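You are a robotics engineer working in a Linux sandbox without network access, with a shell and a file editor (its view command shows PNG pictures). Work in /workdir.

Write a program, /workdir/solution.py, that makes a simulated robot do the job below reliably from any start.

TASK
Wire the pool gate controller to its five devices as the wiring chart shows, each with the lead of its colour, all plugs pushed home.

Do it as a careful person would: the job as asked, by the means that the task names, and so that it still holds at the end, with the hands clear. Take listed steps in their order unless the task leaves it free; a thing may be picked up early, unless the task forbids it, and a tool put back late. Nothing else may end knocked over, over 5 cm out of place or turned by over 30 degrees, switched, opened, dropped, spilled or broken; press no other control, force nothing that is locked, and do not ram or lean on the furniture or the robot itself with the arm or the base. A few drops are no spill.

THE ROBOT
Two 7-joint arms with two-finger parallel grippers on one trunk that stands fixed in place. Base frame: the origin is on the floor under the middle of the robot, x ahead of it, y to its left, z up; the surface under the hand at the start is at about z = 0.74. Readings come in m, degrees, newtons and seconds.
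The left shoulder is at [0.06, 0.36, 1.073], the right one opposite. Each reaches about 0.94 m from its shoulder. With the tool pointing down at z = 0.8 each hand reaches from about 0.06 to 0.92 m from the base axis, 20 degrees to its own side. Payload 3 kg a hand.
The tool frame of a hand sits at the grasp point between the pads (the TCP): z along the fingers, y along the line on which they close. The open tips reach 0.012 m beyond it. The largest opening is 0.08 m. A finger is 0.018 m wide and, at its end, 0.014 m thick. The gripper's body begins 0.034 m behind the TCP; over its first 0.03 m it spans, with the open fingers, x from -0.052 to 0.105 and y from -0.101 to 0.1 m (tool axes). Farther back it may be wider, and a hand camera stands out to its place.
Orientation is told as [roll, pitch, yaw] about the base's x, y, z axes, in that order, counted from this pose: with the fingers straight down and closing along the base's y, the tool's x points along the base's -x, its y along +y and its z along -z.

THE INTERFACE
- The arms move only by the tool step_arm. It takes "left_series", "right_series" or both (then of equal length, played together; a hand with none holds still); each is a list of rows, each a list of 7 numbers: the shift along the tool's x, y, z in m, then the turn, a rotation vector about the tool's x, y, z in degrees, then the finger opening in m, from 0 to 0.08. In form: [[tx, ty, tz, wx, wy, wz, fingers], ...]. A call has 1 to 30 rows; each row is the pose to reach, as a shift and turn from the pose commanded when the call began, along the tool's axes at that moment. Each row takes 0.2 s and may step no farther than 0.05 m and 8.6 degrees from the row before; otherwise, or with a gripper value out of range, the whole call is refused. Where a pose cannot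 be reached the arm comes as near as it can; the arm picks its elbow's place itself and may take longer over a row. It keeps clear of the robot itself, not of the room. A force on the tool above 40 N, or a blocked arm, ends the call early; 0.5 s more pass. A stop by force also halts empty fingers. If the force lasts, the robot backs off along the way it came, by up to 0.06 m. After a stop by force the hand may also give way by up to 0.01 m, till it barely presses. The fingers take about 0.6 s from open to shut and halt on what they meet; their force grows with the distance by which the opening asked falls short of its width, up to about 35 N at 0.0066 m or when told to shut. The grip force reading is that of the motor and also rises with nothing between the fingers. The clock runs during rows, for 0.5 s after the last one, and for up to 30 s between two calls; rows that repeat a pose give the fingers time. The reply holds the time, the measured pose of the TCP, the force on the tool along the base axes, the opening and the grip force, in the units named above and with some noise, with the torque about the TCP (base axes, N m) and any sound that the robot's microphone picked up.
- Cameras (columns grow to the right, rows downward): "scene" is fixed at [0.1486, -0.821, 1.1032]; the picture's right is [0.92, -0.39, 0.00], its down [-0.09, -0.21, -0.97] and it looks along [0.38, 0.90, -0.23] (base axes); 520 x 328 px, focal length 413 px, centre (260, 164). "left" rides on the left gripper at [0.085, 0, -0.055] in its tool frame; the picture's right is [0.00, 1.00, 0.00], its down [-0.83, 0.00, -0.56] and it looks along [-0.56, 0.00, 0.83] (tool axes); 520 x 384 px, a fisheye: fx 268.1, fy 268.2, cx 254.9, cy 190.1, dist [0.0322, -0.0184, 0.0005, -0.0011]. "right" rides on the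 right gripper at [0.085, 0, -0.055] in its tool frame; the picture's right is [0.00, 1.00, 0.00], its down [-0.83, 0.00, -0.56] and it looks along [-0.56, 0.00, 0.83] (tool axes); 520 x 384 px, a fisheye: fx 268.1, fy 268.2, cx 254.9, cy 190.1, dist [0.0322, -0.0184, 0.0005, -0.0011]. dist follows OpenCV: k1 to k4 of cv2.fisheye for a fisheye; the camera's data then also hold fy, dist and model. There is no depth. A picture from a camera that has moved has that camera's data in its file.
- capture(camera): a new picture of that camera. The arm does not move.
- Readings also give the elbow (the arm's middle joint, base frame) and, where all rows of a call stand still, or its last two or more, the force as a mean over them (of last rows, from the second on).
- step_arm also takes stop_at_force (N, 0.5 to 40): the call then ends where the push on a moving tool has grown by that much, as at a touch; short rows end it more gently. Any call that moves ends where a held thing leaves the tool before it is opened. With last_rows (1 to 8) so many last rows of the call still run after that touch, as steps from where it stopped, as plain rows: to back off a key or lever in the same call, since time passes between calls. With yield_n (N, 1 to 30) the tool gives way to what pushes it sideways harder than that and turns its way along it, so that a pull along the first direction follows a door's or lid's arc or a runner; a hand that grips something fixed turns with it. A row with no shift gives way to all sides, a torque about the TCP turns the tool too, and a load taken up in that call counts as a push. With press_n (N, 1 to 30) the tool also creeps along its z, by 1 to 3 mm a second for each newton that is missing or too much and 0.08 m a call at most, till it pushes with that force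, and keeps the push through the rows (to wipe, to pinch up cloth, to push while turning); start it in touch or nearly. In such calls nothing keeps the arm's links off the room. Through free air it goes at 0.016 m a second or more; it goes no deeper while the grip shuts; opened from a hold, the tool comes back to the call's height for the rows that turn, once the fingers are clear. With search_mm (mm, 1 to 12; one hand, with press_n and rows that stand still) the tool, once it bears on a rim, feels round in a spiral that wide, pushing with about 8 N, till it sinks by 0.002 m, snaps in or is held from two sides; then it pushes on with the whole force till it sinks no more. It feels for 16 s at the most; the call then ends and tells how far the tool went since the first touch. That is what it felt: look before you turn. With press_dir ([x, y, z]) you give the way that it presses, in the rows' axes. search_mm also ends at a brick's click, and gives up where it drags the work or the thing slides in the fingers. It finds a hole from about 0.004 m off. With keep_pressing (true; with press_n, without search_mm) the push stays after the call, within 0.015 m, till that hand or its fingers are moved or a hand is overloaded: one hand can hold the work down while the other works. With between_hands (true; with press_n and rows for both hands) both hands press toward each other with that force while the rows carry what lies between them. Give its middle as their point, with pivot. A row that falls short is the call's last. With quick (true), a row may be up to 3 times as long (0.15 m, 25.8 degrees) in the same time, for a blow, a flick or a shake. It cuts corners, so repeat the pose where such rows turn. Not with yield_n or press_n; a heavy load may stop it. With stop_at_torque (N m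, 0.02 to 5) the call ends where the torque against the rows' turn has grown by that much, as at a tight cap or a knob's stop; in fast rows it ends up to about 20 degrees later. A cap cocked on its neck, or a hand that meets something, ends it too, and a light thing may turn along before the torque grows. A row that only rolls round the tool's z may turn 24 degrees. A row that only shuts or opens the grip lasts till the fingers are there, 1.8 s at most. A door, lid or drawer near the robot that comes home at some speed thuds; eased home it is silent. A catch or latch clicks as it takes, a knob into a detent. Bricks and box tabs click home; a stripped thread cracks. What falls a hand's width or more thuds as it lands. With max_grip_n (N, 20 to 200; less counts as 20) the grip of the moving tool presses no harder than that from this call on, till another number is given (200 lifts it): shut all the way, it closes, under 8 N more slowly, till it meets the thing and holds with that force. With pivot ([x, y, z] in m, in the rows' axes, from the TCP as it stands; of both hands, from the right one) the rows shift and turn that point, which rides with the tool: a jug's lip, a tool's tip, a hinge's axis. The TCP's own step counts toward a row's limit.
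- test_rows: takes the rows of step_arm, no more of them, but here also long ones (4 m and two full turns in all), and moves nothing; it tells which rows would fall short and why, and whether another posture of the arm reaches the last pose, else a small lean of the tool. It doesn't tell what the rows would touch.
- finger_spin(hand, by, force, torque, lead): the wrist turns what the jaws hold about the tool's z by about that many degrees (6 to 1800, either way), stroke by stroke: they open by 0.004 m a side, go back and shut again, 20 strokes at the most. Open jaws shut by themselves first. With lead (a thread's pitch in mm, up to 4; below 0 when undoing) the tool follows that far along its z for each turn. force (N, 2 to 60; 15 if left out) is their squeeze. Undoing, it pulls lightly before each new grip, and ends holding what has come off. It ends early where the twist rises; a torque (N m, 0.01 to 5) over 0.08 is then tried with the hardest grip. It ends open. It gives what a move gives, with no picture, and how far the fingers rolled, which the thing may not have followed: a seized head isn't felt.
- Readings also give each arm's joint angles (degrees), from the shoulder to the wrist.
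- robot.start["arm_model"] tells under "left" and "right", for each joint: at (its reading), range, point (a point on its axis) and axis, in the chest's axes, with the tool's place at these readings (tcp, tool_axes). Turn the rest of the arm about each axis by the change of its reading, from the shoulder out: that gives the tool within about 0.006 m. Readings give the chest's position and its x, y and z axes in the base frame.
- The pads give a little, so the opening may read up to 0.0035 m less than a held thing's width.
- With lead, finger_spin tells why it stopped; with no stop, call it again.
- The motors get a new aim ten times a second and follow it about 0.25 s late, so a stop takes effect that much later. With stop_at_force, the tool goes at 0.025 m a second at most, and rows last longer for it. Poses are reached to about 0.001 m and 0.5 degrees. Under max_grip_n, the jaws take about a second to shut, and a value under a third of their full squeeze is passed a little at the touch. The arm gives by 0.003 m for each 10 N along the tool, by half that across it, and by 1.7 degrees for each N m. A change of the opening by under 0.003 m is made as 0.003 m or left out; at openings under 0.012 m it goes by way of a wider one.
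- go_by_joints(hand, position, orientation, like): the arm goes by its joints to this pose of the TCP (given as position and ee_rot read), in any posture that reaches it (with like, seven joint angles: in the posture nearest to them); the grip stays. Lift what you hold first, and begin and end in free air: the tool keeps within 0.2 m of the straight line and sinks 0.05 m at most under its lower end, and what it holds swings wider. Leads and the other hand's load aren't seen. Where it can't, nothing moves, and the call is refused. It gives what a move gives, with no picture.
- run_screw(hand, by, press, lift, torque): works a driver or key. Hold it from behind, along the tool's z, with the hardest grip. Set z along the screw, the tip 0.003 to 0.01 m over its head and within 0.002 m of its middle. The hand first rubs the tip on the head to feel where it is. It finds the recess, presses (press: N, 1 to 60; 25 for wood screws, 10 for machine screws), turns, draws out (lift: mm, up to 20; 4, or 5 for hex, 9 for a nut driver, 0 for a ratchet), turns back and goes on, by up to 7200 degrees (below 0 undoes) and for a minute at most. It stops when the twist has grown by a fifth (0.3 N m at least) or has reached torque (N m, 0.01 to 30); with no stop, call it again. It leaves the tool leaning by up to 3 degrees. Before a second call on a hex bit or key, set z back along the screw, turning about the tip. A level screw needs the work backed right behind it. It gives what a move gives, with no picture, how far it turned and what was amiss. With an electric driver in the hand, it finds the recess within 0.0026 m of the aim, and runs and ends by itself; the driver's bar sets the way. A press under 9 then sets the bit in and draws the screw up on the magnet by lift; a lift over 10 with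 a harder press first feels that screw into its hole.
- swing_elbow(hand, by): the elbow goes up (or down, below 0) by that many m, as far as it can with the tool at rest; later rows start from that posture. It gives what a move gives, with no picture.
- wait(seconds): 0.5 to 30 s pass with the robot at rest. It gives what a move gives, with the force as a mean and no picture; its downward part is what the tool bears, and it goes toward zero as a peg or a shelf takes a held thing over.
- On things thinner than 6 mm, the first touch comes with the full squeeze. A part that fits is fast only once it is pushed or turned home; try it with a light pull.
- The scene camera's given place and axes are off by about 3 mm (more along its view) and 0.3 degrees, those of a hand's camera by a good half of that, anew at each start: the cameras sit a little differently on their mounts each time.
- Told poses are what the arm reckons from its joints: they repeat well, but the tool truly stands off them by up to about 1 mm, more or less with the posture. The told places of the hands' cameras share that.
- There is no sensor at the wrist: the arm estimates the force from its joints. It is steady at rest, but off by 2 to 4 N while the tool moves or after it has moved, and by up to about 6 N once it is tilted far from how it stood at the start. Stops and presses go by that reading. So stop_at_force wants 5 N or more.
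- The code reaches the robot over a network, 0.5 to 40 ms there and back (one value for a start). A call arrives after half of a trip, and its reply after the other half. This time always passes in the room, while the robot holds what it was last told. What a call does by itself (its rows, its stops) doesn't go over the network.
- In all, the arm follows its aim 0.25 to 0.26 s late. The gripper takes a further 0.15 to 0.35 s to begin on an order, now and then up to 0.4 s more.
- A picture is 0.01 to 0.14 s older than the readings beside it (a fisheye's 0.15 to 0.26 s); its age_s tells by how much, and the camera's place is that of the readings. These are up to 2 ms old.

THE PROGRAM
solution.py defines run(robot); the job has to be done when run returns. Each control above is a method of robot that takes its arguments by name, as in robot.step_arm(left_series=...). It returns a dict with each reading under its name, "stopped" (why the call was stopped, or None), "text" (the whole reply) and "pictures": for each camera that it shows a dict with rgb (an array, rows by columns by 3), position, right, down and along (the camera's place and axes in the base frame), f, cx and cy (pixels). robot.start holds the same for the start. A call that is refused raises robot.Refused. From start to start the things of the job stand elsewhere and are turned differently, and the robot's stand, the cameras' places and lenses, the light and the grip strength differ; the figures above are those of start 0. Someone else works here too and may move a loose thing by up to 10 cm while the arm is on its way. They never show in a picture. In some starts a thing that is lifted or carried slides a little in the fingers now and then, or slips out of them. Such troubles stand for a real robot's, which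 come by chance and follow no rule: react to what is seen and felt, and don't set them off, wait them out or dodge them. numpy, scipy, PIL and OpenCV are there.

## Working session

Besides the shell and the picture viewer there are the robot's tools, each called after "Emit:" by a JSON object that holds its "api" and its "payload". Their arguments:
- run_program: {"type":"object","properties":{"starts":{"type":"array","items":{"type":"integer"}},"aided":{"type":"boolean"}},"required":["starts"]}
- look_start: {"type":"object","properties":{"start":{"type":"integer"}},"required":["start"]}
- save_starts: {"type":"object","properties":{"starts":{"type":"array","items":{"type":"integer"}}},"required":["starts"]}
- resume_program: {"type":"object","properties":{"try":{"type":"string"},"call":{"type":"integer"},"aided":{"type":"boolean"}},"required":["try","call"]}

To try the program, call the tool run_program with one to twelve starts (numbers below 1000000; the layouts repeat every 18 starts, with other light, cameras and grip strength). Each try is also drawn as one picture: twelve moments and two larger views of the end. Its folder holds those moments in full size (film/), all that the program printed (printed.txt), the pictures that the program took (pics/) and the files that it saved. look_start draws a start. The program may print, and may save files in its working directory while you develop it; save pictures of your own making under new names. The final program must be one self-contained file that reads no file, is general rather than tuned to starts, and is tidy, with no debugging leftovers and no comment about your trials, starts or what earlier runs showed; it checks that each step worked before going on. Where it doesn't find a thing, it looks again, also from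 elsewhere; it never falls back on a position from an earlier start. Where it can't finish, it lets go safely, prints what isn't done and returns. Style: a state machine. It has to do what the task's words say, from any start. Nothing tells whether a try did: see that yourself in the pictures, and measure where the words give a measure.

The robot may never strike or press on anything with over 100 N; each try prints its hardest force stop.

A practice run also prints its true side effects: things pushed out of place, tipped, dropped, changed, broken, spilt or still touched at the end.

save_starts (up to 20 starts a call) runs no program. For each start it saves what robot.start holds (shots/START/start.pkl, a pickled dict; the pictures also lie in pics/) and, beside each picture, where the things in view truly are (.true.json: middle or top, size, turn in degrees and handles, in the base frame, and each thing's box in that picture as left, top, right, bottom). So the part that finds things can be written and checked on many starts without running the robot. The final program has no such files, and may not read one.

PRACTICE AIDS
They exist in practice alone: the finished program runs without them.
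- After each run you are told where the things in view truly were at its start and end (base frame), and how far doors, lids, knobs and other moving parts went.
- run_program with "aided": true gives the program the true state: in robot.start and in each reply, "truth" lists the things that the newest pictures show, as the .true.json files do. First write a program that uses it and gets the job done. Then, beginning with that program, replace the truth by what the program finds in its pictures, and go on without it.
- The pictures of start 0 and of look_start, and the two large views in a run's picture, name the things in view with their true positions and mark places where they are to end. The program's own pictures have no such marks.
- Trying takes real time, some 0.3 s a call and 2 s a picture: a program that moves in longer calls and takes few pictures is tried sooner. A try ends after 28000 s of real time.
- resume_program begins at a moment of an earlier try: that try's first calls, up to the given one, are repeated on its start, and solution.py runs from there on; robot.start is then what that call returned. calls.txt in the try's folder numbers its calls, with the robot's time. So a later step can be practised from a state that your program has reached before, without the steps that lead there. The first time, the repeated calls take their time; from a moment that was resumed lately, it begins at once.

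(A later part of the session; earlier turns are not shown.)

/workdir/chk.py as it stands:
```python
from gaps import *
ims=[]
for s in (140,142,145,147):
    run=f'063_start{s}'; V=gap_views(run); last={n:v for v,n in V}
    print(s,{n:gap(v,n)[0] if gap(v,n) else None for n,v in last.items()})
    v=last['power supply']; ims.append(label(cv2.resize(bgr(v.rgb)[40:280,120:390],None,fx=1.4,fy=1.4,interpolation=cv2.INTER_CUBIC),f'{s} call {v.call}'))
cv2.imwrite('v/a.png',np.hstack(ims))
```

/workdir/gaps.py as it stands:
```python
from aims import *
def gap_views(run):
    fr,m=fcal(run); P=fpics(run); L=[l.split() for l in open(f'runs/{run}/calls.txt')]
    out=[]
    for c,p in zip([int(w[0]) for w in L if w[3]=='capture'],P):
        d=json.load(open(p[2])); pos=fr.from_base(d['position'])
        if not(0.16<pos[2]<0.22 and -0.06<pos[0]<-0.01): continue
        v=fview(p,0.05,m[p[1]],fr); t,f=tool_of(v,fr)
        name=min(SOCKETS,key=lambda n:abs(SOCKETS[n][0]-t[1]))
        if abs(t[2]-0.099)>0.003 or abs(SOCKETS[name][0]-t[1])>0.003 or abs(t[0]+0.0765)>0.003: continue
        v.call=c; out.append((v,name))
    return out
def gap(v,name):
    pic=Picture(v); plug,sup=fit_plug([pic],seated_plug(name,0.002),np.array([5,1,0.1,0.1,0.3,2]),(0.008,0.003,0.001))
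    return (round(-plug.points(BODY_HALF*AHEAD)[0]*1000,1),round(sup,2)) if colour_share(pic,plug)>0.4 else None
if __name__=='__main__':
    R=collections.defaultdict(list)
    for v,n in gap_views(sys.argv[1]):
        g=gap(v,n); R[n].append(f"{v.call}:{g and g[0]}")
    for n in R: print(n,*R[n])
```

Emit:
{"api": "run_program", "payload": {"starts": [150,151,152,153,154,155]}}

```text
start 150: the program ran to its end; ended at 1245 s after 750 calls; force stops 0; side effects: none; picture: runs/064_start150/film.png
truly, at the start (base frame, m): blue gate lead middle [0.551, 0.268, 0.746]; blue plug middle [0.577, 0.552, 0.747], turned 33.0 degrees; blue plug middle [0.566, -0.018, 0.747], turned -177.0 degrees; red gate lead middle [0.605, 0.161, 0.743]; red plug middle [0.602, 0.444, 0.747], turned 5.0 degrees; red plug middle [0.583, -0.119, 0.747], turned -179.0 degrees; green gate lead middle [0.425, 0.219, 0.743]; green plug middle [0.437, 0.507, 0.747], turned -2.0 degrees; green plug middle [0.414, -0.069, 0.747], turned 178.0 degrees; orange gate lead middle [0.56, 0.187, 0.745]; orange plug middle [0.472, 0.336, 0.747], turned 100.0 degrees; orange plug middle [0.638, -0.021, 0.748], turned -136.0 degrees; yellow gate lead middle [0.52, 0.152, 0.744]; yellow plug middle [0.584, 0.427, 0.747], turned -11.0 degrees; yellow plug middle [0.475, -0.127, 0.747], turned 173.0 degrees
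truly, at the end (base frame, m): blue gate lead middle [0.537, 0.243, 0.763]; blue plug middle [0.642, 0.365, 0.79], turned 90.0 degrees; blue plug middle [0.642, 0.06, 0.79], turned -90.0 degrees; red gate lead middle [0.514, 0.358, 0.76]; red plug middle [0.641, 0.485, 0.79], turned -90.0 degrees; red plug middle [0.641, 0.195, 0.79], turned 67.0 degrees; green gate lead middle [0.536, 0.076, 0.761]; green plug middle [0.643, 0.24, 0.79], turned -90.0 degrees; green plug middle [0.643, -0.06, 0.79], turned -90.0 degrees; orange gate lead middle [0.533, -0.01, 0.758]; orange plug middle [0.641, 0.105, 0.79], turned -90.0 degrees; orange plug middle [0.641, -0.145, 0.79], turned -147.0 degrees; yellow gate lead middle [0.542, -0.02, 0.762]; yellow plug middle [0.643, 0.15, 0.79], turned -90.0 degrees; yellow plug middle [0.642, -0.225, 0.79], turned -90.0 degrees
carry: the plug did not come along
carry: the plug did not come along
All ten plugs are home.

start 151: the program ran to its end; ended at 1022 s after 609 calls; force stops 0; side effects: none; picture: runs/064_start151/film.png
truly, at the start (base frame, m): blue gate lead middle [0.599, 0.211, 0.743]; blue plug middle [0.64, 0.496, 0.747], turned -12.0 degrees; blue plug middle [0.559, -0.074, 0.747], turned 169.0 degrees; red gate lead middle [0.643, 0.105, 0.743]; red plug middle [0.636, 0.391, 0.747], turned 2.0 degrees; red plug middle [0.651, -0.18, 0.747], turned -178.0 degrees; green gate lead middle [0.497, 0.068, 0.743]; green plug middle [0.471, 0.354, 0.747], turned 5.0 degrees; green plug middle [0.524, -0.219, 0.747], turned -175.0 degrees; orange gate lead middle [0.575, 0.133, 0.743]; orange plug middle [0.584, 0.418, 0.747], turned -2.0 degrees; orange plug middle [0.566, -0.153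, 0.747], turned 175.0 degrees; yellow gate lead middle [0.547, 0.269, 0.743]; yellow plug middle [0.579, 0.555, 0.747], turned -6.0 degrees; yellow plug middle [0.515, -0.016, 0.747], turned 174.0 degrees
truly, at the end (base frame, m): blue gate lead middle [0.564, 0.202, 0.759]; blue plug middle [0.692, 0.365, 0.79], turned -90.0 degrees; blue plug middle [0.692, 0.06, 0.79], turned -90.0 degrees; red gate lead middle [0.559, 0.336, 0.761]; red plug middle [0.691, 0.195, 0.79], turned -94.0 degrees; green gate lead middle [0.573, 0.063, 0.762]; green plug middle [0.693, 0.24, 0.79], turned -90.0 degrees; green plug middle [0.693, -0.06, 0.79], turned -90.0 degrees; orange gate lead middle [0.562, -0.031, 0.758]; orange plug middle [0.691, 0.105, 0.79], turned -90.0 degrees; orange plug middle [0.691, -0.145, 0.79], turned -91.0 degrees; yellow gate lead middle [0.582, -0.019, 0.767]; yellow plug middle [0.693, 0.15, 0.79], turned -90.0 degrees; yellow plug middle [0.693, -0.225, 0.79], turned -90.0 degrees
carry: the plug did not come along
All ten plugs are home.

start 152: the program ran to its end; ended at 1130 s after 671 calls; force stops 0; side effects: none; picture: runs/064_start152/film.png
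truly, at the start (base frame, m): blue gate lead middle [0.556, 0.0, 0.743]; blue plug middle [0.556, 0.287, 0.747], turned 0.0 degrees; blue plug middle [0.556, -0.287, 0.747], turned -180.0 degrees; red gate lead middle [0.637, -0.174, 0.743]; red plug middle [0.658, 0.111, 0.747], turned 0.0 degrees; red plug middle [0.616, -0.459, 0.747], turned 176.0 degrees; green gate lead middle [0.479, -0.044, 0.743]; green plug middle [0.485, 0.244, 0.747], turned -1.0 degrees; green plug middle [0.476, -0.332, 0.747], turned 179.0 degrees; orange gate lead middle [0.624, 0.034, 0.743]; orange plug middle [0.599, 0.318, 0.747], turned 5.0 degrees; orange plug middle [0.651, -0.251, 0.748], turned -171.0 degrees; yellow gate lead middle [0.647, 0.103, 0.744]; yellow plug middle [0.633, 0.388, 0.747], turned 1.0 degrees; yellow plug middle [0.611, -0.163, 0.747], turned 140.0 degrees
truly, at the end (base frame, m): blue gate lead middle [0.583, -0.013, 0.76]; blue plug middle [0.692, 0.165, 0.79], turned -90.0 degrees; blue plug middle [0.692, -0.14, 0.79], turned -90.0 degrees; red gate lead middle [0.57, 0.155, 0.758]; red plug middle [0.691, -0.006, 0.79], turned -88.0 degrees; green gate lead middle [0.585, -0.102, 0.76]; green plug middle [0.693, 0.04, 0.79], turned -90.0 degrees; green plug middle [0.693, -0.26, 0.79], turned -90.0 degrees; orange gate lead middle [0.586, -0.166, 0.762]; orange plug middle [0.691, -0.095, 0.79], turned -91.0 degrees; orange plug middle [0.691, -0.345, 0.79], turned -90.0 degrees; yellow gate lead middle [0.598, -0.2, 0.771]; yellow plug middle [0.692, -0.05, 0.79], turned -90.0 degrees; yellow plug middle [0.692, -0.425, 0.79], turned 90.0 degrees
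All ten plugs are home.

start 153: the program ran to its end; ended at 978 s after 577 calls; force stops 0; side effects: none; picture: runs/064_start153/film.png
truly, at the start (base frame, m): blue gate lead middle [0.609, 0.024, 0.744]; blue plug middle [0.586, 0.31, 0.747], turned -5.0 degrees; blue plug middle [0.639, -0.262, 0.747], turned -175.0 degrees; red gate lead middle [0.68, -0.074, 0.743]; red plug middle [0.646, 0.209, 0.748], turned 18.0 degrees; red plug middle [0.684, -0.36, 0.747], turned 179.0 degrees; green gate lead middle [0.529, -0.025, 0.743]; green plug middle [0.531, 0.263, 0.747], turned 0.0 degrees; green plug middle [0.527, -0.313, 0.747], turned 180.0 degrees; orange gate lead middle [0.688, 0.213, 0.743]; orange plug middle [0.735, 0.495, 0.747], turned -10.0 degrees; orange plug middle [0.668, -0.07, 0.747], turned -177.0 degrees; yellow gate lead middle [0.596, 0.11, 0.743]; yellow plug middle [0.616, 0.397, 0.747], turned -3.0 degrees; yellow plug middle [0.574, -0.176, 0.747], turned 176.0 degrees
truly, at the end (base frame, m): blue gate lead middle [0.615, 0.104, 0.759]; blue plug middle [0.742, 0.265, 0.79], turned -90.0 degrees; blue plug middle [0.742, -0.04, 0.79], turned -90.0 degrees; red gate lead middle [0.612, 0.244, 0.758]; red plug middle [0.741, 0.385, 0.79], turned -90.0 degrees; red plug middle [0.741, 0.095, 0.79], turned -90.0 degrees; green gate lead middle [0.626, -0.037, 0.759]; green plug middle [0.743, 0.14, 0.79], turned -90.0 degrees; green plug middle [0.743, -0.16, 0.79], turned -90.0 degrees; orange gate lead middle [0.621, -0.101, 0.763]; orange plug middle [0.741, 0.005, 0.79], turned -90.0 degrees; orange plug middle [0.741, -0.244, 0.79], turned -91.0 degrees; yellow gate lead middle [0.64,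 -0.108, 0.768]; yellow plug middle [0.742, 0.05, 0.79], turned -90.0 degrees; yellow plug middle [0.743, -0.325, 0.79], turned -90.0 degrees
All ten plugs are home.

start 154: the program ran to its end; ended at 1064 s after 624 calls; force stops 0; side effects: none; picture: runs/064_start154/film.png
truly, at the start (base frame, m): blue gate lead middle [0.503, 0.146, 0.743]; blue plug middle [0.503, 0.433, 0.747], turned 0.0 degrees; blue plug middle [0.481, -0.14, 0.747], turned 169.0 degrees; red gate lead middle [0.55, 0.036, 0.743]; red plug middle [0.581, 0.319, 0.747], turned -3.0 degrees; red plug middle [0.507, -0.245, 0.747], turned 173.0 degrees; green gate lead middle [0.429, 0.007, 0.743]; green plug middle [0.434, 0.295, 0.747], turned -1.0 degrees; green plug middle [0.427, -0.281, 0.747], turned 179.0 degrees; orange gate lead middle [0.544, 0.171, 0.744]; orange plug middle [0.55, 0.453, 0.747], turned 1.0 degrees; orange plug middle [0.565, -0.108, 0.748], turned -173.0 degrees; yellow gate lead middle [0.448, 0.123, 0.743]; yellow plug middle [0.44, 0.411, 0.747], turned 2.0 degrees; yellow plug middle [0.456, -0.164, 0.747], turned -178.0 degrees
truly, at the end (base frame, m): blue gate lead middle [0.523, 0.089, 0.759]; blue plug middle [0.642, 0.265, 0.79], turned -90.0 degrees; blue plug middle [0.642, -0.04, 0.79], turned -90.0 degrees; red gate lead middle [0.512, 0.238, 0.758]; red plug middle [0.641, 0.385, 0.79], turned -90.0 degrees; red plug middle [0.641, 0.095, 0.791], turned -90.0 degrees; green gate lead middle [0.514, -0.006, 0.757]; green plug middle [0.643, 0.14, 0.79], turned -90.0 degrees; green plug middle [0.643, -0.16, 0.79], turned -90.0 degrees; orange gate lead middle [0.536, -0.06, 0.768]; orange plug middle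 [0.64, 0.005, 0.789], turned -91.0 degrees; orange plug middle [0.641, -0.245, 0.79], turned -90.0 degrees; yellow gate lead middle [0.526, -0.139, 0.762]; yellow plug middle [0.642, 0.05, 0.79], turned -90.0 degrees; yellow plug middle [0.642, -0.325, 0.79], turned -90.0 degrees
All ten plugs are home.

start 155: the program ran to its end; ended at 1367 s after 769 calls; force stops 0; side effects: none; picture: runs/064_start155/film.png
truly, at the start (base frame, m): blue gate lead middle [0.755, 0.175, 0.743]; blue plug middle [0.751, 0.463, 0.747], turned 1.0 degrees; blue plug middle [0.758, -0.112, 0.747], turned -179.0 degrees; red gate lead middle [0.725, 0.0, 0.743]; red plug middle [0.723, 0.286, 0.747], turned 1.0 degrees; red plug middle [0.728, -0.285, 0.747], turned -179.0 degrees; green gate lead middle [0.662, -0.013, 0.743]; green plug middle [0.676, 0.274, 0.747], turned -2.0 degrees; green plug middle [0.649, -0.301, 0.747], turned 177.0 degrees; orange gate lead middle [0.687, 0.224, 0.743]; orange plug middle [0.662, 0.508, 0.747], turned 5.0 degrees; orange plug middle [0.71, -0.061, 0.747], turned -175.0 degrees; yellow gate lead middle [0.621, 0.114, 0.743]; yellow plug middle [0.633, 0.401, 0.747], turned -3.0 degrees; yellow plug middle [0.607, -0.173, 0.747], turned 177.0 degrees
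truly, at the end (base frame, m): blue gate lead middle [0.676, 0.17, 0.761]; blue plug middle [0.792, 0.315, 0.79], turned -90.0 degrees; blue plug middle [0.792, 0.011, 0.79], turned -90.0 degrees; red gate lead middle [0.665, 0.298, 0.759]; red plug middle [0.79, 0.435, 0.791], turned -90.0 degrees; red plug middle [0.791, 0.145, 0.79], turned -90.0 degrees; green gate lead middle [0.684, 0.033, 0.759]; green plug middle [0.793, 0.19, 0.79], turned -90.0 degrees; green plug middle [0.793, -0.11, 0.79], turned -90.0 degrees; orange gate lead middle [0.677, -0.04, 0.76]; orange plug middle [0.791, 0.055, 0.79], turned -90.0 degrees; orange plug middle [0.791, -0.194, 0.79], turned -91.0 degrees; yellow gate lead middle [0.675, -0.087, 0.761]; yellow plug middle [0.792, 0.1, 0.79], turned -90.0 degrees; yellow plug middle [0.793, -0.274, 0.79], turned -91.0 degrees
All ten plugs are home.
```

```bash
cd /workdir && cmp solution.py runs/064_start150/solution.py && cmp solution.py runs/063_start138/solution.py && echo same && sed -i "s/(140,142,145,147)/(151,152)/; s/063_start/064_start/" chk.py && python3 chk.py | sed 's/np.float64//g'; for r in runs/063_* runs/064_*; do n=$(grep -vc "All ten" $r/printed.txt); [ $n -gt 0 ] && echo $r $n; done; python3 - <<'EOF'
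from gaps import *
for run,ns in (('063_start147',None),('063_start149',None)):
    R=collections.defaultdict(list)
    for v,n in gap_views(run):
        g=gap(v,n); R[n].append(None if g is None else float(g[0]))
    print(run,{n:r for n,r in R.items() if None in r or max(r)>1.8})
EOF
```

```text
same
0.7163932440571403 27
151 {'gate strike': (0.8), 'STRIKE': (-0.2), 'card reader': (0.1), 'READER': (0.5), 'exit button': (0.6), 'EXIT': (0.1), 'NETWORK': (0.4), 'power supply': (0.3), 'network box': (0.6), 'POWER': (0.1)}
0.7351300414812612 28
152 {'card reader': (-0.3), 'exit button': (0.7), 'gate strike': (0.4), 'EXIT': (-1.2), 'READER': (1.3), 'NETWORK': (-1.2), 'network box': (0.2), 'STRIKE': (1.0), 'power supply': (0.3), 'POWER': (-1.2)}
runs/063_start145 2
runs/063_start147 6
runs/063_start149 2
runs/064_start150 2
runs/064_start151 1
063_start147 {'NETWORK': [0.1, 1.4, 1.7, 0.4, None, 0.3, 0.5, 0.2], 'card reader': [0.2, None, None, 0.5, 0.4, 0.4]}
0.7249808988254602 27
063_start149 {'gate strike': [0.3, None, 2.4, 2.8, None, 0.6, 0.4]}
```

View /workdir/v/a.png

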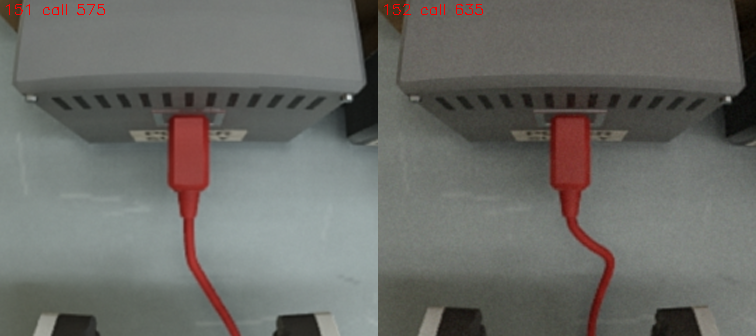

